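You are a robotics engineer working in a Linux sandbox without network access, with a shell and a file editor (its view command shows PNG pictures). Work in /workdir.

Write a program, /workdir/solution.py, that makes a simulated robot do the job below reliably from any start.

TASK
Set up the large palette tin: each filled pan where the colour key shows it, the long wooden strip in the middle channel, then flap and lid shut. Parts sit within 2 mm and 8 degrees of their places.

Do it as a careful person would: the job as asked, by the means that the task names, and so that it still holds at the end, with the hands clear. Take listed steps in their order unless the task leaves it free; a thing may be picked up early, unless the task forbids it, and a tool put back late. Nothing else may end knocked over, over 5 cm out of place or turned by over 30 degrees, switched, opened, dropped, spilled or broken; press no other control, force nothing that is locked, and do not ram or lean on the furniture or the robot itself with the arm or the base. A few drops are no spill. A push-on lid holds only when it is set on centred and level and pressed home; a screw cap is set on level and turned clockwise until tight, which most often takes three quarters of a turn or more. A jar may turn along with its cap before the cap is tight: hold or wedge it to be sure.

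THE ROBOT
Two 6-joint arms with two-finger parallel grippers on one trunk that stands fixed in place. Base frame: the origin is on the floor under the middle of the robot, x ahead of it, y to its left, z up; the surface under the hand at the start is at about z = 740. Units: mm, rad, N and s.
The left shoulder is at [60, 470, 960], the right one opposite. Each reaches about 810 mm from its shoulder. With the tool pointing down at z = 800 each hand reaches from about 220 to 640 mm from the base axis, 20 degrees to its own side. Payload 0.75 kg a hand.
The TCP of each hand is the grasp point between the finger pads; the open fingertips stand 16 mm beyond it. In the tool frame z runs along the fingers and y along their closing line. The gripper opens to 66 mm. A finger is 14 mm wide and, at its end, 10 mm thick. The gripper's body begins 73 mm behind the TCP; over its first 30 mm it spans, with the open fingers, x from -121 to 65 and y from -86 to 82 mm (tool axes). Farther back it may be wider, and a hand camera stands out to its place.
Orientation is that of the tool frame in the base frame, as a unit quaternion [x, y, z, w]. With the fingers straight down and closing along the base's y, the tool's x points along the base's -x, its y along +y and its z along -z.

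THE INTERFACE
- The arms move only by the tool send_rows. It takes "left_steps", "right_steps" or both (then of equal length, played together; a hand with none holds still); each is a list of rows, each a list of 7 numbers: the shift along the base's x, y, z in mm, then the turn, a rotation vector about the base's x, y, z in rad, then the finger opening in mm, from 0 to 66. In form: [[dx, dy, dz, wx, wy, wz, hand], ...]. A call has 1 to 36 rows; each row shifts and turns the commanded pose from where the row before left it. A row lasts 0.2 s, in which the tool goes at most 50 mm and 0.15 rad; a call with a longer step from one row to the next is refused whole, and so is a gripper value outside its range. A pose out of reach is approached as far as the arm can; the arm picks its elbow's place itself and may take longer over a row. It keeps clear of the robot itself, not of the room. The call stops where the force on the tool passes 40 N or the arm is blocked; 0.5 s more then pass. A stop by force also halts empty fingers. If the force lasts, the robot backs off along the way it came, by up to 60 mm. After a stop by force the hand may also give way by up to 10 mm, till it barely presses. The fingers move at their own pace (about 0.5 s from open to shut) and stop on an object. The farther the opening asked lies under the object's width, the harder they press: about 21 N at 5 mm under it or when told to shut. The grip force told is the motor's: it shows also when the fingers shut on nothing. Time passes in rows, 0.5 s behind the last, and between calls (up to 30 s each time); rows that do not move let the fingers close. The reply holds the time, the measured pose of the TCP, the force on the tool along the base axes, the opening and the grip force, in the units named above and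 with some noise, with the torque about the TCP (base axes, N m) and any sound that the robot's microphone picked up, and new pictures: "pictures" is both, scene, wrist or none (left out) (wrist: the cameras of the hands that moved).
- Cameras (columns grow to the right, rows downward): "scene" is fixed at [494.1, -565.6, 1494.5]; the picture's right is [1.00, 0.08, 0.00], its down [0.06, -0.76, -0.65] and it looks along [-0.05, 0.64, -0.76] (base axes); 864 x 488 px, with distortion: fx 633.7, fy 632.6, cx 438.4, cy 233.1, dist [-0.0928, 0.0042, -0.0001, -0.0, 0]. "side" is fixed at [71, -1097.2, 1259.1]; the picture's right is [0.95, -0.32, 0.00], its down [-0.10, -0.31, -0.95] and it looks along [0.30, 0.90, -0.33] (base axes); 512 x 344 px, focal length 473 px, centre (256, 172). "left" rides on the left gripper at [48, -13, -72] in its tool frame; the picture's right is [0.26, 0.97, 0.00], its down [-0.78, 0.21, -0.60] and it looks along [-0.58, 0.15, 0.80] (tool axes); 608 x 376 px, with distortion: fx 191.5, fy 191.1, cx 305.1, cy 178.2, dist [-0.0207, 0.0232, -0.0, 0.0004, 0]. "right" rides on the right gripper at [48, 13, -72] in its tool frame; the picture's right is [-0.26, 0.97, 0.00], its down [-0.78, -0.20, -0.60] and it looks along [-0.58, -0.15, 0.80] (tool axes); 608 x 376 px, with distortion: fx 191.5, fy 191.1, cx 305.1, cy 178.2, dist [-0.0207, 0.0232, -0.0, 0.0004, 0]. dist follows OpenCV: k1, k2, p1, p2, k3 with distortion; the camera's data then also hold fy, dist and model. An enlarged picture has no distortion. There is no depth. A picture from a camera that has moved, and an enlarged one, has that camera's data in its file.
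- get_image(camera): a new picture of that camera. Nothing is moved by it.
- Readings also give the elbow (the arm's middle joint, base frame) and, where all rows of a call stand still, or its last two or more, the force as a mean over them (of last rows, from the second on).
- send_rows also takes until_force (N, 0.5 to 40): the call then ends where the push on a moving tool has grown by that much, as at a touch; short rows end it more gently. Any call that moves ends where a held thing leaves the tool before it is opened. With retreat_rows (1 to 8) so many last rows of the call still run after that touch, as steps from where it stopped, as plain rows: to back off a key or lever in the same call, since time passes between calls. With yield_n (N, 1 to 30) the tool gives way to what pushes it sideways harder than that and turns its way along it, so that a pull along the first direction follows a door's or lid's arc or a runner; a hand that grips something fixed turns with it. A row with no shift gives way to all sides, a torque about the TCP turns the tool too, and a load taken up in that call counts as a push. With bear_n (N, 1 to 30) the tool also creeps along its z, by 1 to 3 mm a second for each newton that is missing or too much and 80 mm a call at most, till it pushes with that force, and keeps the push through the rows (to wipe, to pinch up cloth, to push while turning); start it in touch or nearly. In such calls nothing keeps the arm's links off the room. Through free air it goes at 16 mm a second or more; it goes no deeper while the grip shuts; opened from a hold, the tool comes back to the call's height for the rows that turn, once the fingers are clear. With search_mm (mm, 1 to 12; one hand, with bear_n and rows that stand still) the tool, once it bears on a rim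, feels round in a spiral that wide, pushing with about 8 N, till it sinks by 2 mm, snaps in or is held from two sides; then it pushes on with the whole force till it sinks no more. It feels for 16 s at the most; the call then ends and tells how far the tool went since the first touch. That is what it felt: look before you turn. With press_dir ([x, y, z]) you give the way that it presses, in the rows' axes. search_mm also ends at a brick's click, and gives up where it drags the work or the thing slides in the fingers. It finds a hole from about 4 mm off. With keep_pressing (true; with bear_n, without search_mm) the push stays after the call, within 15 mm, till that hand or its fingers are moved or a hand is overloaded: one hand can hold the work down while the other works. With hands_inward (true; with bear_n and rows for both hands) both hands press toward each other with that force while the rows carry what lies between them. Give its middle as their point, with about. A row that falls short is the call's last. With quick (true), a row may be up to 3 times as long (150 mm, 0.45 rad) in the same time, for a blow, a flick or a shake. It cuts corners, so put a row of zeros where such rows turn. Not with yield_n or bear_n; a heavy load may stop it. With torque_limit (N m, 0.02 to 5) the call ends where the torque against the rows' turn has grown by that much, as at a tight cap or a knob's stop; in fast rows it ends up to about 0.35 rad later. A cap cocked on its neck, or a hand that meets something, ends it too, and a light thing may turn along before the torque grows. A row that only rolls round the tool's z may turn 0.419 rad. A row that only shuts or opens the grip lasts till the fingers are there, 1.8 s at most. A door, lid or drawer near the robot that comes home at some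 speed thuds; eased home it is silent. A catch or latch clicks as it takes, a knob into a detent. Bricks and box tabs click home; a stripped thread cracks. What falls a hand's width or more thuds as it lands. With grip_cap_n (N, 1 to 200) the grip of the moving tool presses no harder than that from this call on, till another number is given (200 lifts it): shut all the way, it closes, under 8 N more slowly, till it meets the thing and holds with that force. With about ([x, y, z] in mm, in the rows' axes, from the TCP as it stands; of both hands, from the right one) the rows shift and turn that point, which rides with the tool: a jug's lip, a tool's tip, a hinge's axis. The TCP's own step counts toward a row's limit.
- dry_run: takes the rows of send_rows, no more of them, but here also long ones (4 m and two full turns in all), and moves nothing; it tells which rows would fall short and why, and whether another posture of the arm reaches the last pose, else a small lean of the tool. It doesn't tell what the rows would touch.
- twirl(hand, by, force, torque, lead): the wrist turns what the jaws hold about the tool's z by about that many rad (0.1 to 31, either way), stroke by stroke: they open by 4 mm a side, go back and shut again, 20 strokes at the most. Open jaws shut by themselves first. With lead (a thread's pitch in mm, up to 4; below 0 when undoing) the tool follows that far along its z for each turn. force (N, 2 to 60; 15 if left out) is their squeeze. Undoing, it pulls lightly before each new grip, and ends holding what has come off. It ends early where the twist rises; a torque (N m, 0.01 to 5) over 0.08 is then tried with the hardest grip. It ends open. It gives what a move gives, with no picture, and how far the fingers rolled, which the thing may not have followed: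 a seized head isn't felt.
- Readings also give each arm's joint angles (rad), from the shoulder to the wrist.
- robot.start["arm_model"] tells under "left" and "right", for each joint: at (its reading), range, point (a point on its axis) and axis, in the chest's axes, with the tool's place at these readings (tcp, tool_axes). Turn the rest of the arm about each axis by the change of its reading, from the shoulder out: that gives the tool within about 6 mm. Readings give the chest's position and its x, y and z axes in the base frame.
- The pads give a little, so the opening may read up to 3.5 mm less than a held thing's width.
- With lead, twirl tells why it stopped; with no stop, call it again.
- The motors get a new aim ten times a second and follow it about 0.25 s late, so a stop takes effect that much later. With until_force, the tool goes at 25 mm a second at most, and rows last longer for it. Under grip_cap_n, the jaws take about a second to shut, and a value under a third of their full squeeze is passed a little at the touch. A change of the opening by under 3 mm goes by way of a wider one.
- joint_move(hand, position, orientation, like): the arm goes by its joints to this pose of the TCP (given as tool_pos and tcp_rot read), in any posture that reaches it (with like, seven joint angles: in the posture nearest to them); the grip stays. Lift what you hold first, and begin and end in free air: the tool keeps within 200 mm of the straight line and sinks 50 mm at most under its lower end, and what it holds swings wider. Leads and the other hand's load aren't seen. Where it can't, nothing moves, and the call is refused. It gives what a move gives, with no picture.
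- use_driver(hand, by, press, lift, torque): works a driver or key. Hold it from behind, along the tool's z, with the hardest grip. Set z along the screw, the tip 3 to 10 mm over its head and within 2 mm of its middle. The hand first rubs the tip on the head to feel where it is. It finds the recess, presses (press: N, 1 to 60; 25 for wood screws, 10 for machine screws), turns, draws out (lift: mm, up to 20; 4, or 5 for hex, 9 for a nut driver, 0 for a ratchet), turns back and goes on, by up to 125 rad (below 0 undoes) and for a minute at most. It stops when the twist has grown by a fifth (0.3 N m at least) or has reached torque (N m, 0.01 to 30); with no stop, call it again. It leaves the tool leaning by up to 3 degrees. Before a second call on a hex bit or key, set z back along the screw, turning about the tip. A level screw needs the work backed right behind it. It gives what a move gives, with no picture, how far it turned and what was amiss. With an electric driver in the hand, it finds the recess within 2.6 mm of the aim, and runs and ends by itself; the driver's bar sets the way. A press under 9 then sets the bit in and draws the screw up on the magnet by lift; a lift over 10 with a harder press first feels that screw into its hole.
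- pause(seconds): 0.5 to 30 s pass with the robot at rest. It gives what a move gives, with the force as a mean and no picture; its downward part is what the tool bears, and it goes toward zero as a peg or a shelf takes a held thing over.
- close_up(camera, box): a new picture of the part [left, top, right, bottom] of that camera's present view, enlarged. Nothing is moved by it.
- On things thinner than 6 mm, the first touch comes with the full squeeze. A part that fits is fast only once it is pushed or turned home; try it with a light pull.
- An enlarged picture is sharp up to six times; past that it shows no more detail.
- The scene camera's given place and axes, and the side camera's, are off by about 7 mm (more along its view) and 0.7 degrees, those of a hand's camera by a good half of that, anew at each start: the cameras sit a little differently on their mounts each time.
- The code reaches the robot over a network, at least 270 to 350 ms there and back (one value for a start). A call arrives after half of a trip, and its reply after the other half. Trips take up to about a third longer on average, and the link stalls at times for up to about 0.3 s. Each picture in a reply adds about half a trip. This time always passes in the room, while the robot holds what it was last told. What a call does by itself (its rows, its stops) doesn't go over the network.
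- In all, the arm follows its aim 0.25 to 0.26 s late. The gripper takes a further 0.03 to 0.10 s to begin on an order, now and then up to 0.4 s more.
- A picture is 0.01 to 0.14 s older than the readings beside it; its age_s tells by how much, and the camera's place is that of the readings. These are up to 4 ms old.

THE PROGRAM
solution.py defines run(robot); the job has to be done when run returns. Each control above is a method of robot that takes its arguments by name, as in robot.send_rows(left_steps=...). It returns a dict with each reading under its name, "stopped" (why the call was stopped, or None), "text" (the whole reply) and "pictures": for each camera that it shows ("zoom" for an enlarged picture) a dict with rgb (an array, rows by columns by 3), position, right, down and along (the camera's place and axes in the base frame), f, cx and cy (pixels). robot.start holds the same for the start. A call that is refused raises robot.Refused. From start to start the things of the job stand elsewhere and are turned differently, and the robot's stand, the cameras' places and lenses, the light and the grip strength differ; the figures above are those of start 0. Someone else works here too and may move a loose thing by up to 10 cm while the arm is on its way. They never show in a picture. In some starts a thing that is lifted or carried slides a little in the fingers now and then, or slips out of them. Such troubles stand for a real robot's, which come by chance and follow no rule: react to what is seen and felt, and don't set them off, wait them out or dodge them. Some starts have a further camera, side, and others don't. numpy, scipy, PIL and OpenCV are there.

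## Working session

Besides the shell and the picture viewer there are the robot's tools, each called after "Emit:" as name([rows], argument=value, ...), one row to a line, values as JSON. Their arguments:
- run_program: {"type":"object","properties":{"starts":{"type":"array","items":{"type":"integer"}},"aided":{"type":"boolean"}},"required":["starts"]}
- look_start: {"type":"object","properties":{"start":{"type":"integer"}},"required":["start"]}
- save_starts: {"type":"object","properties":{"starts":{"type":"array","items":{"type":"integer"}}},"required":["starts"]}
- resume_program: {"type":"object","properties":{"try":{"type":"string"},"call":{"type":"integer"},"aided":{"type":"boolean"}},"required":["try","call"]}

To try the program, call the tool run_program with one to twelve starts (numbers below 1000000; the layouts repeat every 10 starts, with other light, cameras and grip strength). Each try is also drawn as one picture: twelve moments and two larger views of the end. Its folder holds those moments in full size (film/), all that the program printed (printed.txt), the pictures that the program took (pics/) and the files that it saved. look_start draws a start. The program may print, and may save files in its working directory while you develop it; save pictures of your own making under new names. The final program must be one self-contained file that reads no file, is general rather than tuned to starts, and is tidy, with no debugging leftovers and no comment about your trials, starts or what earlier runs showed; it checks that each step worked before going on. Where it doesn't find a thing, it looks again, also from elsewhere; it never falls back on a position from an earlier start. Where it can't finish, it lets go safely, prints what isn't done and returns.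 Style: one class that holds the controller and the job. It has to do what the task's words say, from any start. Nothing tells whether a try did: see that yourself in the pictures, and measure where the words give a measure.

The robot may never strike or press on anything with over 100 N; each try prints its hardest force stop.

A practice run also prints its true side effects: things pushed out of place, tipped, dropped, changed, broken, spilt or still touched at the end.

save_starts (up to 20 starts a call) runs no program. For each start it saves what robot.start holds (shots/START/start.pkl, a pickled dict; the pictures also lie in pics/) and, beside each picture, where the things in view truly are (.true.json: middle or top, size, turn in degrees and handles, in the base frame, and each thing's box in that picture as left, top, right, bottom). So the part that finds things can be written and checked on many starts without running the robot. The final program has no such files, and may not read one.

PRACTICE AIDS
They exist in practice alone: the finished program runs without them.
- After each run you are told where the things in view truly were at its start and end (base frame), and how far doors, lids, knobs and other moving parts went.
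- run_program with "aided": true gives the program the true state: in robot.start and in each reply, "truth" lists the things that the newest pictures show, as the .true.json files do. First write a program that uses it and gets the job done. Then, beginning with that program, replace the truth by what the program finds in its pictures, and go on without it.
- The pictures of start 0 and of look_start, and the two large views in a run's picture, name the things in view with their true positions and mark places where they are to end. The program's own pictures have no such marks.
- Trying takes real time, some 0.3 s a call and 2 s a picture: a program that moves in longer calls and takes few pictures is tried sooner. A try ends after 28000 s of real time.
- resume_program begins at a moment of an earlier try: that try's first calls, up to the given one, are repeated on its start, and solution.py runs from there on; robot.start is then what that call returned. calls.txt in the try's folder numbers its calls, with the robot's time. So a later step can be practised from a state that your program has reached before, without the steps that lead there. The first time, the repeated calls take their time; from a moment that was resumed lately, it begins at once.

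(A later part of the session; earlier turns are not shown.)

```bash
cd /workdir; ls; wc -l src/*
```

```text
an1.py
an2.py
an3.py
an4.py
base.py
data
dev1.py
e.py
exp
fit0.py
kin.py
mont.py
my
ov.py
pics
runs
shots
solution.py
src
start0
t1.py
t10.py
t11.py
t12.py
t13.py
t2.py
t3.py
t4.py
t5.py
t6.py
t7.py
t8.py
t9.py
  141 src/p1_geom.py
  154 src/p2_edges.py
  218 src/p3_models.py
  253 src/p4_motion.py
  766 total
```

```bash
cd /workdir; cat src/p1_geom.py src/p2_edges.py
```

```text
from types import SimpleNamespace

import cv2
import numpy as np
from scipy.optimize import linear_sum_assignment
from scipy.spatial.transform import Rotation

HANDS = ("left", "right")
UP = np.array([0.0, 0.0, 1.0])

# Arm: elbow seen from the shoulder at zero angles, forearm, wrist to TCP (mm).
UPPER_ARM, FOREARM, HAND = (59.55, 300.0), 300.0, 199.8
JOINT_MIN = np.array([-3.0, -1.75, 0.68, -2.9, 0.25, -2.95])
JOINT_MAX = np.array([3.0, 1.15, 2.9, 2.9, 2.1, 2.95])
# The joints' sag under gravity, half their dead bands, and the run-up that frees them from sticking (rad).
JOINT_SAG = np.array([0, -24, -9, 0, -1, 0]) * 1e-3
JOINT_BAND = np.array([5.5, 15.5, 5, 2.5, 2, 4]) * 1e-3
RUN_UP = np.array([12, 22, 18, 20, 24, 20]) * 1e-3
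# Doubt in an arm's joint zeros (rad) and in its camera's place (mm) and turn (rad) before calibration.
ARM_DOUBT = np.array([0.04, 0.015, 0.02, 0.05, 0.05, 0.03, 5, 5, 5, 0.008, 0.008, 0.008])
OPEN = 66.0

# The room: table height, the corner (x, z) of the robot's deck, and the standing colour key, which leans back.
TABLE, DECK = 740.0, (186.0, 850.0)
NEAREST_CARD, CARD_LEAN = 600.0, 0.33
# The TCP's height for crossing the table, and the least height of the gripper's body over it.
CARRY, BODY_HEIGHT = TABLE + 46, 30.0


def rot(vector):
    """Rotation matrix of a rotation vector."""
    return cv2.Rodrigues(np.asarray(vector, float))[0]


def rotvec(matrix):
    """Rotation vector of a rotation matrix."""
    m = matrix[:3, :3]
    v = 0.5 * np.array([m[2, 1] - m[1, 2], m[0, 2] - m[2, 0], m[1, 0] - m[0, 1]])
    sine, cosine = np.linalg.norm(v), 0.5 * (np.trace(m) - 1)
    if cosine < -0.99:
        return cv2.Rodrigues(np.ascontiguousarray(m))[0].ravel()
    return v if sine < 1e-9 else v * np.arctan2(sine, cosine) / sine


def ry(a):
    c, s = np.cos(a), np.sin(a)
    return np.array([[c, 0, s], [0, 1, 0], [-s, 0, c]])


def rz(a):
    c, s = np.cos(a), np.sin(a)
    return np.array([[c, -s, 0], [s, c, 0], [0, 0, 1]])


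def pose(rotation=np.eye(3), position=(0, 0, 0)):
    t = np.eye(4)
    t[:3, :3], t[:3, 3] = rotation, position
    return t


def flat_pose(x, y, z, yaw):
    return pose(rz(yaw), (x, y, z))


def yaw_of(t):
    return np.arctan2(t[1, 0] - t[0, 1], t[0, 0] + t[1, 1])


def inverse(t):
    return pose(t[:3, :3].T, -t[:3, :3].T @ t[:3, 3])


def apply(t, points):
    return np.asarray(points, float) @ t[:3, :3].T + t[:3, 3]


def shifted(t, shift):
    return pose(t[:3, :3], t[:3, 3] + shift)


def nudged(t, step):
    """The pose shifted by step[:3] and turned about its own origin by step[3:]."""
    return pose(rot(step[3:]) @ t[:3, :3], t[:3, 3] + step[:3])


def difference(a, b):
    """The step that nudges pose b to pose a."""
    return np.r_[a[:3, 3] - b[:3, 3], rotvec(a[:3, :3] @ b[:3, :3].T)]


def unit(v):
    return np.asarray(v, float) / np.linalg.norm(v)


def wrap(angle, period=2 * np.pi):
    return (angle + period / 2) % period - period / 2


def arm_frames(shoulder, q):
    """The TCP's pose, and a point on each joint's axis and its direction."""
    waist = rz(q[0])
    upper = waist @ ry(q[1])
    elbow = shoulder + upper @ (UPPER_ARM[0], 0, UPPER_ARM[1])
    fore = upper @ ry(q[2])
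    wrist = elbow + fore[:, 2] * FOREARM
    rolled = fore @ rz(q[3])
    tool = rolled @ ry(q[4]) @ rz(q[5])
    points = np.array([shoulder, shoulder, elbow, wrist, wrist, wrist])
    axes = np.array([UP, waist[:, 1], waist[:, 1], fore[:, 2], rolled[:, 1], tool[:, 2]])
    return pose(tool, wrist + tool[:, 2] * HAND), points, axes


def forward(shoulder, q):
    return arm_frames(shoulder, q)[0]


def joints_for(shoulder, t):
    """Joint angles (elbow up, wrist unflipped) for a TCP pose; the arm is stretched if it is too far."""
    w = t[:3, 3] - t[:3, 2] * HAND - shoulder
    upper, bend = np.hypot(*UPPER_ARM), np.arctan2(*UPPER_ARM)
    span = np.linalg.norm(w)
    elbow = np.arccos(np.clip((span ** 2 - upper ** 2 - FOREARM ** 2) / (2 * upper * FOREARM), -1, 1))
    q0 = np.arctan2(w[1], w[0])
    q1 = (np.arctan2(np.hypot(w[0], w[1]), w[2]) - bend
          - np.arctan2(FOREARM * np.sin(elbow), upper + FOREARM * np.cos(elbow)))
    m = (rz(q0) @ ry(q1 + elbow + bend)).T @ t[:3, :3]
    return np.array([q0, q1, elbow + bend, np.arctan2(m[1, 2], m[0, 2]),
                     np.arccos(np.clip(m[2, 2], -1, 1)), np.arctan2(m[2, 1], -m[2, 0])])


def in_range(q):
    return bool(np.all(q >= JOINT_MIN) and np.all(q <= JOINT_MAX))


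def tool_axes(heading, lean):
    """Tool pointing down with its camera facing the heading, the fingertips leaning that way too."""
    return rz(heading) @ ry(np.pi - lean)



PARKED = {"left": pose(tool_axes(0, 0), (310, 350, 990)), "right": pose(tool_axes(0, 0), (310, -350, 990))}


def make_view(picture):
    """An enlarged (distortion-free) picture, prepared for measuring."""
    rgb = np.asarray(picture["rgb"], np.float32)
    soft = cv2.GaussianBlur(rgb, (0, 0), 0.7)
    warm = 250 * soft[..., 0] / (soft[..., 0] + soft[..., 2] + 10) - 60
    return SimpleNamespace(rgb=rgb, pale=soft.min(axis=2), warm=np.maximum(warm, 0), f=picture["f"],
                           centre=np.array([picture["cx"], picture["cy"]]) - 0.5,
                           size=np.array(rgb.shape[1::-1]), free=np.ones(rgb.shape[:2], np.uint8))


def project(view, points):
    """Pixels of points given in the camera's frame."""
    return view.f * points[..., :2] / np.maximum(points[..., 2:], 1.0) + view.centre


def sample(image, pixels, nearest=False):
    """Values of an image at pixels (rows x columns x 2); zero outside it."""
    return cv2.remap(image, pixels.astype(np.float32), None, cv2.INTER_NEAREST if nearest else cv2.INTER_LINEAR)


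def outline(half_x, half_y, radius, z, step, x=0.0):
    """Edges round a level rounded rectangle that is brighter inside.

    An edge is four vectors: a point, its tangent, the way to the brighter side and the side it shows from.
    """
    rows = []
    for side in range(4):
        a, b = (half_x, half_y) if side % 2 == 0 else (half_y, half_x)
        count = max(1, round(2 * (b - radius) / step))
        part = [(a, s * (b - radius), 0.0) for s in (np.arange(count) * 2 + 1) / count - 1]
        count = round(radius * np.pi / 2 / step)
        part += [(a - radius + radius * np.cos(t), b - radius + radius * np.sin(t), t)
                 for t in (np.arange(count) + 0.5) * np.pi / 2 / max(count, 1)]
        for u, v, t in part:
            outward = rz(side * np.pi / 2 + t)
            rows.append([rz(side * np.pi / 2) @ (u, v, z) + (x, 0, 0), outward[:, 1], -outward[:, 0], UP])
    return np.array(rows)


def segment(start, end, bright, step, face=UP):
    """Edges along a straight line."""
    start, end = np.asarray(start, float), np.asarray(end, float)
    count = max(1, round(np.linalg.norm(end - start) / step))
    rows = np.empty((count, 4, 3))
    rows[:, 0] = start + np.outer((np.arange(count) + 0.5) / count, end - start)
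    rows[:, 1], rows[:, 2], rows[:, 3] = unit(end - start), bright, face
    return rows


def flipped(edges):
    """The same edges, brighter on the other side."""
    return edges * np.array([1, 1, -1, 1])[:, None]


def faced(edges, sign):
    """The same edges, showing only from their brighter (1) or darker (-1) side."""
    return np.concatenate([edges[:, :3], sign * edges[:, 2:3]], axis=1)


def showing(edges, eye, boxes=()):
    """The edges that face the eye and aren't behind a box."""
    edges = edges[np.sum((eye - edges[:, 0]) * edges[:, 3], axis=1) > 0]
    return edges[~hidden(edges[:, 0], eye, boxes)]


def placed(t, edges):
    out = edges @ t[:3, :3].T
    out[:, 0] += t[:3, 3]
    return out


def hidden(points, eye, boxes):
    """Which points lie behind one of the boxes (pose, low corner, high corner), seen from the eye."""
    out = np.zeros(len(points), bool)
    for t, low, high in boxes:
        back = inverse(t)
        start = apply(back, eye)
        ray = apply(back, points) - start
        ray[np.abs(ray) < 1e-9] = 1e-9
        a, b = (low - start) / ray, (high - start) / ray
        enter, leave = np.minimum(a, b).max(axis=1), np.maximum(a, b).min(axis=1)
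        out |= (enter < leave) & (enter < 0.999) & (leave > 0)
    return out


def edge_slopes(view, edges, reach, channel):
    """For edges in the camera's frame: which are in view, their pixels, normals and the slope across each."""
    points = edges[:, 0]
    pixels = project(view, points)
    along = project(view, points + 0.1 * edges[:, 1]) - pixels
    along /= np.linalg.norm(along, axis=1, keepdims=True) + 1e-9
    normal = along[:, ::-1] * (1, -1)
    normal *= np.sign(np.sum(normal * (project(view, points + 0.1 * edges[:, 2]) - pixels), axis=1, keepdims=True))
    offsets = np.arange(-reach - 2, reach + 3)
    line = pixels[:, None] + normal[:, None] * offsets[:, None]
    usable = (points[:, 2] > 20) & sample(view.free, line, nearest=True).all(axis=1)
    values = sum(sample(getattr(view, channel), line + k * along[:, None]) for k in (-2, 0, 2)) / 3
    slopes = (values[:, 2:] - values[:, :-2]) / (values[:, 2:] + values[:, :-2] + 40)
    return usable, pixels, normal, slopes


def match_edges(view, edges, reach, channel="pale"):
    """The picture's edge nearest to each model edge: pixel, normal and weight (zero where there is none)."""
    usable, pixels, normal, slopes = edge_slopes(view, edges, reach, channel)
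    middle = slopes[:, 1:-1]
    offsets = np.arange(-reach, reach + 1)
    peaks = (middle >= slopes[:, :-2]) & (middle > slopes[:, 2:]) & (middle > 0.012)
    merit = np.where(peaks, np.sqrt(np.abs(middle)), 0) * np.exp(-0.5 * (offsets / (0.8 * reach)) ** 2)
    best, row = merit.argmax(axis=1), np.arange(len(edges))
    before, peak, after = slopes[row, best], slopes[row, best + 1], slopes[row, best + 2]
    shift = offsets[best] + 0.5 * (before - after) / np.minimum(before - 2 * peak + after, -1e-6)
    weight = np.where(usable & (merit[row, best] > 0), np.minimum(peak / 0.08, 1.0), 0)
    return usable, pixels + normal * np.where(weight > 0, shift, 0)[:, None], normal, weight


def fit_pose(views, edges_from, guess, spread, reaches, channel="pale"):
    """Refine an object's pose in the camera's frame on its edges.

    edges_from(eye) gives the edges that show from an eye in the object's frame. spread is the doubt in the
    guess (mm and rad, object's axes); reaches are the search widths of the passes (mm).
    """
    t, prior = guess, np.diag(1 / np.asarray(spread, float) ** 2)
    for reach_mm in reaches:
        edges = edges_from(inverse(t)[:3, 3])
        seen, terms = 0, []
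        for view in views:
            moved = placed(t, edges)
            inside = (np.abs(project(view, moved[:, 0]) - view.size / 2) < view.size / 2).all(axis=1)
            if inside.sum() < 3:
                continue
            reach = int(np.clip(round(reach_mm * view.f / np.median(moved[inside, 0, 2])), 2, 40))
            usable, pixels, normal, weight = match_edges(view, moved[inside], reach, channel)
            seen += usable.sum()
            keep = weight > 0
            terms.append((view, edges[inside][keep, 0], pixels[keep], normal[keep], weight[keep], reach))
        information, agreeing = prior, 0
        for _ in range(4):
            offset = np.r_[(t[:3, 3] - guess[:3, 3]) @ guess[:3, :3], rotvec(guess[:3, :3].T @ t[:3, :3])]
            information, pull, agreeing = prior.copy(), -prior @ offset, 0
            for view, points, pixels, normal, weight, reach in terms:
                p = apply(t, points)
                miss = np.sum((pixels - project(view, p)) * normal, axis=1)
                across = np.c_[normal, -np.sum(normal * p[:, :2], axis=1) / p[:, 2]] * view.f / p[:, 2:] @ t[:3, :3]
                jacobian = np.c_[across, np.cross(points, across)]
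                w = weight / (1 + (miss / (0.3 * reach)) ** 2) ** 2 / max(0.3 * reach, 1.0) ** 2
                information += jacobian.T @ (jacobian * w[:, None])
                pull += jacobian.T @ (w * miss)
                agreeing += np.sum(np.abs(miss) < max(1.2, 0.25 * reach))
            step = np.linalg.solve(information, pull)
            t = t @ pose(rot(step[3:]), step[:3])
    return SimpleNamespace(pose=t, share=agreeing / max(seen, 1), count=agreeing,
                           doubt=np.sqrt(np.diag(np.linalg.inv(information))), information=information - prior)
```

```bash
cd /workdir; cat src/p3_models.py
```

```text
# The tin's frame: origin on the table under its middle, x toward the open lid, z up (mm).
FLOOR, RIM, PITCH, ROW = 2.3, 16.0, 21.53, 25.0
SLOTS = [flat_pose(x, k * PITCH, FLOOR, 0) for x in (-ROW, ROW) for k in range(3, -4, -1)]
CHANNEL = flat_pose(0, 0, FLOOR, 0)
SWATCHES = np.array([(x, k * 19.88, 8.2) for x in (89.25, 131.4) for k in range(3, -4, -1)])
# Half sizes of the loose parts. Their frames lie in the middle of their undersides, x across the tin.
PAN, STRIP, PART_HEIGHT = (15.0, 9.5), (7.5, 74.0), 10.0
# Hinged leaves as they lie open: hinge (x, z), the side they lie on, and the corners of their boxes.
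LEAVES = {
    "flap": SimpleNamespace(hinge=(-49.0, 17.0), side=-1, low=(-145, -78.6, 16.2), high=(-49, 78.6, 17.3)),
    "lid": SimpleNamespace(hinge=(52.4, 16.0), side=1, low=(52.7, -83, 7.3), high=(157.6, 83, 16)),
}
FINGERTIP = np.array([2.7, 0.0, 17.5])


def swing(name, angle):
    """The motion, in the tin's frame, of a leaf that is raised by an angle from lying open."""
    leaf = LEAVES[name]
    hinge = pose(position=(leaf.hinge[0], 0, leaf.hinge[1]))
    return hinge @ pose(ry(-leaf.side * angle)) @ inverse(hinge)


def part_box(t, half):
    return t, np.array([-half[0], -half[1], 0]), np.array([*half, PART_HEIGHT])


def corners(box):
    t, low, high = box
    return apply(t, [(x, y, z) for x in (low[0], high[0]) for y in (low[1], high[1]) for z in (low[2], high[2])])


def tin_model(step=3.0):
    """The tin's edges by part: outer rim, inner details, and the two leaves as they lie open."""
    def ends(edges):
        return edges[np.abs(edges[:, 2, 1]) > 0.6]

    rim = [faced(ends(outline(51.85, 83, 8, 16, step)), 1), faced(ends(outline(51.95, 83.1, 8, 15.75, step)), -1)]
    inner = np.concatenate([faced(flipped(outline(50.3, 81.4, 6.1, 14.85, step)), -1),
                            faced(flipped(outline(49.9, 81.05, 6.1, 15.05, step)), 1)])
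    inside = [inner[inner[:, 2, 0] > -0.6]]
    flap = outline(48, 78.6, 8.8, 17.1, step, -97)
    flap = [flap[flap[:, 0, 0] < -58]]
    flap += [segment((-48.9, a, 17.1), (-48.9, b, 17.1), (-1, 0, 0), step) for a, b in ((-69, -60), (-30, 30), (60, 69))]
    lid = np.concatenate([faced(outline(52.5, 83.1, 8.4, 15.9, step, 105.15), 1),
                          faced(outline(52.65, 83.3, 8.4, 15, step, 105.15), -1)])
    lid = [lid[lid[:, 0, 0] > 55]]
    for s in (-1, 1):
        for y in (np.arange(6) - 2.5) * 23.88:
            inside.append(segment((52.33 + s * 1.12, y - 4, 16.1), (52.33 + s * 1.12, y + 4, 16.1), (s, 0, 0), step))
            inside.append(segment((52, y + s * 6.18, 16.1), (52.6, y + s * 6.18, 16.1), (0, s, 0), step))
        for x, y, z in SWATCHES:
            lid.append(segment((x + s * 12.5, y - 7, z), (x + s * 12.5, y + 7, z), (s, 0, 0), 2 * step))
            lid.append(segment((x - 10, y + s * 8.76, z), (x + 10, y + s * 8.76, z), (0, s, 0), 2 * step))
        for x, y, _ in (slot[:3, 3] for slot in SLOTS):
            rib, rail, channel = y + s * 9.61, x + s * 15.07, np.sign(x) * 7.6
            inside.append(segment((x - 13, rib, 2.45), (x + 13, rib, 2.45), (0, -s, 0), step, (0, -s, 0)))
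            inside.append(segment((rail, y - 8, 2.45), (rail, y + 8, 2.45), (-s, 0, 0), step, (-s, 0, 0)))
            if s * x > 0:
                inside.append(segment((channel, y - 8, 2.45), (channel, y + 8, 2.45), (-s, 0, 0), step, (-s, 0, 0)))
    return {name: np.concatenate(rows) for name, rows in dict(rim=rim, inside=inside, flap=flap, lid=lid).items()}


def straight(edges):
    return edges[np.abs(edges[:, 2]).max(axis=1) > 0.99]


def pan_model(step=1.0):
    """A pan's edges: the outside of its white shell, and the inside of its rim against the paint."""
    shell = [faced(outline(14.9, 9.4, 1.5, 10, step), 1), faced(outline(15, 9.5, 1.5, 9.8, step), -1),
             faced(outline(14, 8.5, 1.5, 0, step), -1)]
    paint = [faced(flipped(outline(13.75, 8.25, 1.2, 9.6, step)), -1),
             faced(flipped(outline(13.85, 8.35, 1.2, 10, step)), 1)]
    return straight(np.concatenate(shell)), straight(np.concatenate(paint))


def strip_model(step=2.0):
    """The strip's silhouette."""
    return straight(np.concatenate([faced(outline(*STRIP, 0.8, 9.9, step), 1),
                                    faced(outline(*STRIP, 0.8, 0.1, step), -1)]))


def finger_model(gap):
    """The open fingers' silhouettes as the hand's own camera sees them, in the tool frame."""
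    rows = []
    for s in (-1, 1):
        def at(x, y, back):
            return FINGERTIP + (x, s * (gap / 2 + 0.25 + y), -back)
        rows += [segment(at(5.37, 1.71, 1), at(9.74, 10.63, 22), (0, s, 0), 1.0),
                 segment(at(4.2, 0, 0), at(-4.2, 0, 0), (0, -s, 0), 0.8),
                 segment(at(-5.37, 0.04, 1), at(-9.74, 0.88, 22), (0, -s, 0), 1.0)]
    return np.concatenate(rows)


def finger_points(gap, backs):
    """Corners of each finger's cross-sections at these distances from its tip, in the tool frame."""
    return np.array([[FINGERTIP + (x * (5.2 + 0.4 * back), s * (gap / 2 + y * (1.5 + 0.43 * back)), -back)
                      for back in backs for x in (-1, 1) for y in (0, 1)] for s in (-1, 1)])


TIN_EDGES, (PAN_SHELL, PAN_PAINT), STRIP_EDGES = tin_model(), pan_model(), strip_model()
TIN_WALLS = [(np.eye(4), np.array(low), np.array(high)) for low, high in (
    ((-51.5, 81.5, 0), (51.5, 82.5, 15)), ((-51.5, -82.5, 0), (51.5, -81.5, 15)),
    ((50.5, -82, 0), (51.5, 82, 15)), ((-51.5, -82, 0), (-50.5, 82, 15)))]
# Points on the gripper's body: finger rail, hand camera, the box opposite to it, and the wrist.
BODY = np.array([(x, s * y, z) for s in (-1, 1) for x, y, z in (
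    (24, 85, -73), (-24, 85, -73), (24, 85, -100), (-24, 85, -100), (30, 55, -73), (-30, 55, -73), (36, 20, -73),
    (-36, 20, -73), (30, 50, -100), (-30, 50, -100), (64, 24, -74), (50, 24, -63), (-106, 24, -77), (-125, 24, -118),
    (-90, 24, -86), (-72, 24, -96), (-50, 20, -108), (-90, 24, -140), (35, 35, -150), (-35, 35, -150),
    (45, 45, -215), (-45, 45, -215))], float)


def cover(view, points, margin):
    """Mark the outline of these points (camera's frame) as not to be measured."""
    hull = cv2.convexHull(np.clip(project(view, points), -5000, 5000).round().astype(np.int32))
    cv2.fillConvexPoly(view.free, hull, 0)
    cv2.polylines(view.free, [hull], True, 0, max(1, round(2 * margin * view.f / 100)))


def top_view(view, camera, z, centre, half, scale):
    """The picture laid out on a level plane (scale mm a pixel; x along columns, y along rows), and its mask."""
    steps = np.arange(-half, half + scale / 2, scale)
    x, y = np.meshgrid(centre[0] + steps, centre[1] + steps)
    points = apply(inverse(camera), np.dstack([x, y, np.full_like(x, z)]))
    pixels = project(view, points)
    shrink = scale * view.f / np.linalg.norm(camera[:3, 3] - (*centre[:2], z))
    image = cv2.GaussianBlur(view.rgb, (0, 0), 0.4 * shrink) if shrink > 1.5 else view.rgb
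    valid = (sample(view.free, pixels, nearest=True) > 0) & (points[..., 2] > 20)
    return SimpleNamespace(rgb=sample(image, pixels), valid=valid, x=x, y=y, z=z, scale=scale)


def best_places(top, layers, score, angles, count, apart):
    """The best (score, level pose) of a pattern in a top view.

    score(band) rates every place, where band(layer, x, y, half_x, half_y) is the mean of a layer over a
    rectangle in the pattern's own frame.
    """
    size = top.x.shape[0]
    middle, found = (size - 1) / 2, []
    for angle in angles:
        warp = cv2.getRotationMatrix2D((middle, middle), np.degrees(angle), 1)
        turned = [cv2.warpAffine(layer.astype(np.float32), warp, (size, size)) for layer in layers]
        means = {}

        def band(layer, x, y, half_x, half_y):
            key = (layer, 2 * round(half_x / top.scale) + 1, 2 * round(half_y / top.scale) + 1)
            if key not in means:
                means[key] = cv2.blur(turned[layer], key[1:], borderType=cv2.BORDER_CONSTANT)
            shift = np.float32([[1, 0, -x / top.scale], [0, 1, -y / top.scale]])
            return cv2.warpAffine(means[key], shift, (size, size))

        rating = score(band)
        rows, columns = np.nonzero((rating > 0) & (rating >= cv2.dilate(rating, np.ones((9, 9)))))
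        for i in np.argsort(-rating[rows, columns])[:count]:
            offset = rz(angle) @ (columns[i] - middle, rows[i] - middle, 0) * top.scale
            found.append((rating[rows[i], columns[i]], top.x.mean() + offset[0], top.y.mean() + offset[1], angle))
    kept = []
    for rating, x, y, angle in sorted(found, reverse=True):
        if len(kept) < count and all(np.hypot(x - t[0, 3], y - t[1, 3]) > apart for _, t in kept):
            kept.append((rating, flat_pose(x, y, top.z, angle)))
    return kept


def tin_places(top):
    """Likely places of the open tin: white flap, grey tray and the lid's two bands of colours."""
    pale = np.log(top.rgb.min(axis=2) + 20)
    colour = (top.rgb.max(axis=2) - top.rgb.min(axis=2)) / (top.rgb.max(axis=2) + 20)

    def score(band):
        def mean(layer, *rectangle):
            return band(layer, *rectangle) / np.maximum(band(2, *rectangle), 0.05)
        flap, tray = (-97, 0, 42, 72), (0, 0, 46, 76)
        beside = [(-97, 90, 42, 6), (-97, -90, 42, 6), (-156, 0, 6, 72), (0, 94, 46, 6), (0, -94, 46, 6)]
        paint = mean(1, 89, 0, 9, 60) + mean(1, 131, 0, 9, 60) - 2 * mean(1, 110, 0, 4, 60)
        contrast = sum(band(2, *b) * (mean(0, *flap) - mean(0, *b) + mean(1, *b)) for b in beside) / 5
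        seen = np.minimum(band(2, *flap), band(2, *tray)) > 0.3
        return seen * (contrast + band(2, 110, 0, 30, 60) * paint - 3 * mean(1, *flap) - 3 * mean(1, *tray)
                       + np.minimum(mean(0, *flap) - mean(0, *tray), 0.15))

    layers = [pale * top.valid, colour * top.valid, top.valid]
    return best_places(top, layers, score, np.radians(np.arange(0, 360, 6)), 5, 10)


def pan_places(top):
    """Likely places of pans: a white rim that stands out on all four sides."""
    pale = np.log(top.rgb.min(axis=2) + 20)

    def score(band):
        weakest, outward = np.inf, 0
        for x, y, half_x, half_y in ((1, 0, 0, 6), (-1, 0, 0, 6), (0, 1, 10, 0), (0, -1, 10, 0)):
            inner, rim, outer = (band(0, x * (14.4 + d), y * (8.9 + d), half_x, half_y) for d in (-2.5, 0, 2.5))
            weakest = np.minimum(weakest, rim - np.minimum(inner, outer))
            outward = outward + (rim - outer) / 4
        return (band(1, 0, 0, 15, 10) > 0.97) * (np.minimum(weakest, outward) - 0.06)

    return best_places(top, [pale, top.valid], score, np.radians(np.arange(0, 180, 7.5)), 30, 12)


def strip_places(top):
    """Likely places of the strip: a bar of wood's colour, of its size, with none round it."""
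    red, green, blue = np.moveaxis(top.rgb + 10, 2, 0)
    wood = (red > 1.35 * blue) & (green > 0.6 * red) & (green < 0.9 * red) & top.valid

    def score(band):
        inside = np.minimum(np.minimum(band(0, 0, 60, 5, 11), band(0, 0, -60, 5, 11)), band(0, 0, 0, 5, 70))
        beside = band(0, 20, 0, 2, 70) + band(0, -20, 0, 2, 70) + band(0, 0, 87, 5, 3) + band(0, 0, -87, 5, 3)
        return inside - beside + 0.3 * band(0, 0, 0, 9, 78) - 0.8

    return best_places(top, [wood], score, np.radians(np.arange(0, 180, 3)), 3, 20)


def colour_at(view, t, half_x, half_y):
    """Median colour of a level patch round a pose in the camera's frame, or None if it is out of sight."""
    x, y = np.meshgrid(np.linspace(-half_x, half_x, 15), np.linspace(-half_y, half_y, 15))
    pixels = project(view, apply(t, np.dstack([x, y, 0 * x])))
    free = sample(view.free, pixels, nearest=True) > 0
    return np.median(sample(view.rgb, pixels)[free], axis=0) if free.mean() > 0.5 else None
```

```bash
cd /workdir; cat src/p4_motion.py
```

```text
def camera_pose(picture):
    """The camera's pose as the readings give it."""
    u, _, v = np.linalg.svd(np.array([picture["right"], picture["down"], picture["along"]], float).T)
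    return pose(u @ v, picture["position"])


class PaletteJob:
    """Fills the palette tin and shuts it. Poses are true ones: readings corrected by the calibration."""

    def __init__(self, robot):
        self.robot = robot
        self.reading = robot.start
        chest = np.array(robot.start["chest position"], float)
        self.shoulder = {hand: chest + robot.start["arm_model"][hand]["point"][1] for hand in HANDS}
        self.aim = {hand: self.read_pose(hand) for hand in HANDS}
        self.gap = {hand: OPEN for hand in HANDS}
        # How far each joint's command leads it while it moves backward and forward.
        self.lag = {hand: np.array([JOINT_SAG - JOINT_BAND, JOINT_SAG + JOINT_BAND]) for hand in HANDS}
        self.lens = {hand: robot.start["pictures"][hand] for hand in HANDS}
        self.nominal_mount = {hand: inverse(self.aim[hand]) @ camera_pose(self.lens[hand]) for hand in HANDS}
        # Calibration: joint offsets and camera mount of each arm, then the tin's x, y and yaw.
        self.state = np.zeros(27)
        self.doubt = np.diag(np.r_[ARM_DOUBT, ARM_DOUBT, 500, 500, 3] ** 2)
        self.tin_known = False
        self.card_foot = NEAREST_CARD
        self.angle = {name: 0.0 for name in LEAVES}
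        self.key = {}
        self.loose = []
        self.seated = {}
        self.held = {hand: None for hand in HANDS}

    # ---- Where things are -------------------------------------------------------------------------

    def read_pose(self, hand):
        return pose(Rotation.from_quat(self.reading[hand + "_tcp_rot"]).as_matrix(), self.reading[hand + "_tool_pos"])

    def motors(self, hand):
        return joints_for(self.shoulder[hand], self.read_pose(hand))

    @staticmethod
    def part(hand):
        """Where an arm's numbers lie in the calibration."""
        return np.arange(12) + 12 * HANDS.index(hand)

    def tool(self, hand, motors=None, state=None):
        state = self.state if state is None else state
        motors = self.motors(hand) if motors is None else motors
        return forward(self.shoulder[hand], motors + state[self.part(hand)[:6]])

    def motors_for(self, hand, t):
        return joints_for(self.shoulder[hand], t) - self.state[self.part(hand)[:6]]

    def mount(self, hand, state=None):
        numbers = (self.state if state is None else state)[self.part(hand)[6:]]
        return self.nominal_mount[hand] @ pose(rot(numbers[3:]), numbers[:3])

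    def camera(self, hand, motors=None, state=None):
        return self.tool(hand, motors, state) @ self.mount(hand, state)

    def tin(self, state=None):
        x, y, yaw = (self.state if state is None else state)[24:]
        return flat_pose(x, y, TABLE, yaw)

    def leaf_box(self, name, angle=None):
        """A leaf's box in the tin's frame."""
        leaf = LEAVES[name]
        return swing(name, self.angle[name] if angle is None else angle), np.array(leaf.low), np.array(leaf.high)

    def tin_boxes(self):
        """The tin's walls, its leaves and the parts seated in it, in its frame."""
        return TIN_WALLS + [self.leaf_box(name) for name in LEAVES] + [
            part_box(CHANNEL, STRIP) if place == "strip" else part_box(SLOTS[place], PAN) for place in self.seated]

    def obstacles(self, without=None):
        tin = self.tin()
        boxes = [(tin @ t, low, high) for t, low, high in self.tin_boxes()] if self.tin_known else []
        return boxes + [part_box(thing.pose, thing.half) for thing in self.loose if thing is not without]

    # ---- What the arms can do ---------------------------------------------------------------------

    def reachable(self, hand, t):
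        return in_range(self.motors_for(hand, t))

    def room_clear(self, t, gap, lowest=BODY_HEIGHT):
        """Whether a hand at this pose keeps off the table, the robot's deck and the standing colour key."""
        body = apply(t, BODY)
        x, _, z = np.vstack([body, apply(t, finger_points(gap, (0, 60)).reshape(-1, 3))]).T
        return (body[:, 2].min() > TABLE + lowest and z.min() > TABLE
                and not np.any((x < DECK[0]) & (z < DECK[1]))
                and np.all(x < self.card_foot + CARD_LEAN * (z - TABLE) - 8))

    def things_clear(self, t, gap, boxes, margin, load=None):
        """Whether the hand, and the part that it holds, keep a margin from these boxes."""
        points = [finger_points(gap, (0, 4, 8, 12, 18, 26, 36, 48, 60)).reshape(-1, 3), BODY]
        margins = np.r_[np.full(len(points[0]), margin), np.full(len(BODY), 7.0)]
        if load is not None:
            rim = outline(*load.half, 0.5, 0, 8)[:, 0]
            points.append(apply(load.hold, rim))
            margins = np.r_[margins, np.full(len(rim), margin)]
        points = apply(t, np.vstack(points))
        for box, low, high in boxes:
            local = (points - box[:3, 3]) @ box[:3, :3]
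            if np.any(np.maximum(low - local, local - high).max(axis=1) < margins):
                return False
        return True

    def line(self, hand, start, end, step=28.0):
        """Poses from start to end: the wrist goes straight, and the TCP's height changes evenly."""
        shoulder = self.shoulder[hand]
        a, b = joints_for(shoulder, start), joints_for(shoulder, end)
        wrists = [t[:3, 3] - HAND * t[:3, 2] for t in (start, end)]

        def at(u):
            t = forward(shoulder, a + u * (b - a))
            t[:3, 3] = (1 - u) * wrists[0] + u * wrists[1] + HAND * t[:3, 2]
            t[2, 3] = (1 - u) * start[2, 3] + u * end[2, 3]
            return t

        probes = [at(u) for u in np.linspace(0, 1, 7)]
        steps = np.array([difference(q, p) for p, q in zip(probes, probes[1:])])
        count = 6 * max(np.linalg.norm(steps[:, :3], axis=1).max() / step,
                        np.linalg.norm(steps[:, 3:], axis=1).max() / 0.135)
        count = max(1, int(np.ceil(count)))
        return [at(u) for u in np.arange(1, count + 1) / count]

    def route(self, hand, end):
        """Poses that take the hand to a pose, as low over the table as is clear; None if no way is found."""
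        start, load, boxes = self.tool(hand), self.held[hand], self.obstacles()
        gap = max(self.gap[hand], self.reading[hand + "_finger_gap"])

        def raised(t, z):
            return shifted(t, (0, 0, max(0.0, z - t[2, 3])))

        def drawn_in(t, amount):
            toward = unit((np.array([330.0, self.shoulder[hand][1] * 0.4, t[2, 3]]) - t[:3, 3]) + 1e-6)
            return shifted(t, amount * toward)

        for height, inward in ((0, 0), (0, 40), (15, 40), (0, 90), (50, 90), (110, 0), (110, 90), (160, 150)):
            a, b = raised(start, CARRY + height), raised(end, CARRY + height)
            stops = [a, drawn_in(a, inward), drawn_in(b, inward), b] if inward else [a, b]
            legs = [self.line(hand, p, q, 20) for p, q in zip(stops, stops[1:])]
            if all(self.reachable(hand, t) and self.room_clear(t, gap) and self.things_clear(t, gap, boxes, 3, load)
                   for leg in legs for t in leg[:-1]):
                stops = [start] + stops + [end]
                return [t for p, q in zip(stops, stops[1:]) if np.abs(difference(q, p)).max() > 1e-3
                        for t in self.line(hand, p, q)] or [end]
        return None

    # ---- Moving -----------------------------------------------------------------------------------

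    def anchor(self, hand, t):
        """Set the commanded pose outright, so that later rows start from a known pose."""
        self.reading = self.robot.joint_move(hand=hand, position=t[:3, 3].tolist(),
                                             orientation=Rotation.from_matrix(t[:3, :3]).as_quat().tolist())
        self.aim[hand] = t

    def command(self, hand, aims, **options):
        """Play these commanded joint angles, a row each. Returns whether the call ran to its end."""
        rows = []
        for aim in aims:
            t = forward(self.shoulder[hand], aim)
            step = difference(t, self.aim[hand])
            count = int(max(np.linalg.norm(step[:3]) / 49, np.linalg.norm(step[3:]) / 0.148)) + 1
            rows += [[*(step / count), float(self.gap[hand])]] * count
            self.aim[hand] = t
        for first in range(0, len(rows), 36):
            self.reading = self.robot.send_rows(**{hand + "_steps": rows[first:first + 36]}, **options)
            if self.reading["stopped"] or "out of reach" in self.reading["text"]:
                self.aim[hand] = self.read_pose(hand)
                self.reading = self.robot.send_rows(**{hand + "_steps": [[0, 0, 12, 0, 0, 0, self.gap[hand]]] * 3})
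                self.anchor(hand, self.read_pose(hand))
                return False
        return True

    def commanded(self, hand):
        return joints_for(self.shoulder[hand], self.aim[hand])

    def follow(self, hand, path, rest=1, **options):
        """Take the joints along a path, each commanded ahead by its friction and sag."""
        previous = self.motors(hand)
        lead = self.commanded(hand) - previous
        backward, ahead = self.lag[hand]
        aims, way = [], np.zeros(6)
        for q in path:
            moving = np.abs(q - previous) > 5e-4
            way = np.where(moving, q - previous, way)
            wanted = np.where(moving, np.where(q > previous, ahead, backward), lead)
            if not aims and np.abs(wanted - lead).max() > 0.012:
                aims.append(previous + lead + 0.75 * (wanted - lead))
            lead, previous = wanted, q
            aims.append(q + lead)
        done = self.command(hand, aims + aims[-1:] * rest, **options)
        if done and len(path) > 2:
            lead, last = self.commanded(hand) - self.motors(hand), path[-1] - path[-3]
            for side, sign in enumerate((-1, 1)):
                clear = (sign * last > 0.008) & (np.abs(lead - self.lag[hand][side]) < 0.02)
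                self.lag[hand][side] += 0.2 * clear * (lead - self.lag[hand][side])
        return done

    def go(self, hand, end, step=28.0, rest=1):
        """Move straight to a pose."""
        return self.follow(hand, [self.motors_for(hand, t) for t in self.line(hand, self.tool(hand), end, step)], rest)

    def travel(self, hand, end):
        """Move to a pose round what is in the way."""
        other = HANDS[1 - HANDS.index(hand)]
        if np.linalg.norm(self.tool(other)[:3, 3] - PARKED[other][:3, 3]) > 40:
            self.park(other)
        path = self.route(hand, end)
        return path is not None and self.follow(hand, [self.motors_for(hand, t) for t in path], rest=2)

    def park(self, hand):
        path = self.route(hand, PARKED[hand])
        if path is None or not self.follow(hand, [self.motors_for(hand, t) for t in path]):
            raise RuntimeError(f"the {hand} hand found no clear way back")

    def set_gap(self, hand, gap, **options):
        self.gap[hand] = gap
        self.command(hand, [self.commanded(hand)] * 2, **options)
        return self.reading[hand + "_finger_gap"]

    def settle(self, hand, target, point, tolerance, tries=12):
        """Bring a point of the tool to where the target pose has it, within (level, height) tolerances.

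        The joints stick and slip, so the same short approach from above is repeated until one ends well.
        """
        goal = self.motors_for(hand, target)
        downward = goal - self.motors_for(hand, shifted(target, (0, 0, 5)))
        run = RUN_UP * np.r_[1, 1, 1, np.where(downward[3:] < 0, -1, 1)]
        backward, ahead = self.lag[hand]
        coming, going = np.where(run > 0, ahead, backward), np.where(run > 0, backward, ahead)
        for attempt in range(tries):
            start = goal - run + going
            if not self.command(hand, [start, start] + [goal - u * run + coming for u in (0.7, 0.42, 0.18, 0, 0, 0)]):
                return False
            miss = apply(self.tool(hand), point) - apply(target, point)
            ease = 1 + max(0, attempt - 5) / 6
            if np.linalg.norm(miss[:2]) < ease * tolerance[0] and abs(miss[2]) < ease * tolerance[1]:
                return True
            coming = coming + (goal - self.motors(hand)) / (attempt + 1.6)
        return False

    def sink(self, hand, point, shift):
        """After settle, lower a point of the tool by a short shift, moving as few joints as can be."""
        t, origins, axes = arm_frames(self.shoulder[hand], self.motors(hand) + self.state[self.part(hand)[:6]])
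        used = [1, 3, 4, 5]
        jacobian = np.c_[np.cross(axes, apply(t, point) - origins), 25 * axes][used].T
        change = np.zeros(6)
        change[used] = np.linalg.lstsq(jacobian, np.r_[shift, 0, 0, 0], rcond=None)[0]
        start, count = self.commanded(hand), max(2, round(np.linalg.norm(shift) / 2.5))
        return self.command(hand, [start + change * min(1, k / count) for k in range(1, count + 3)])
```

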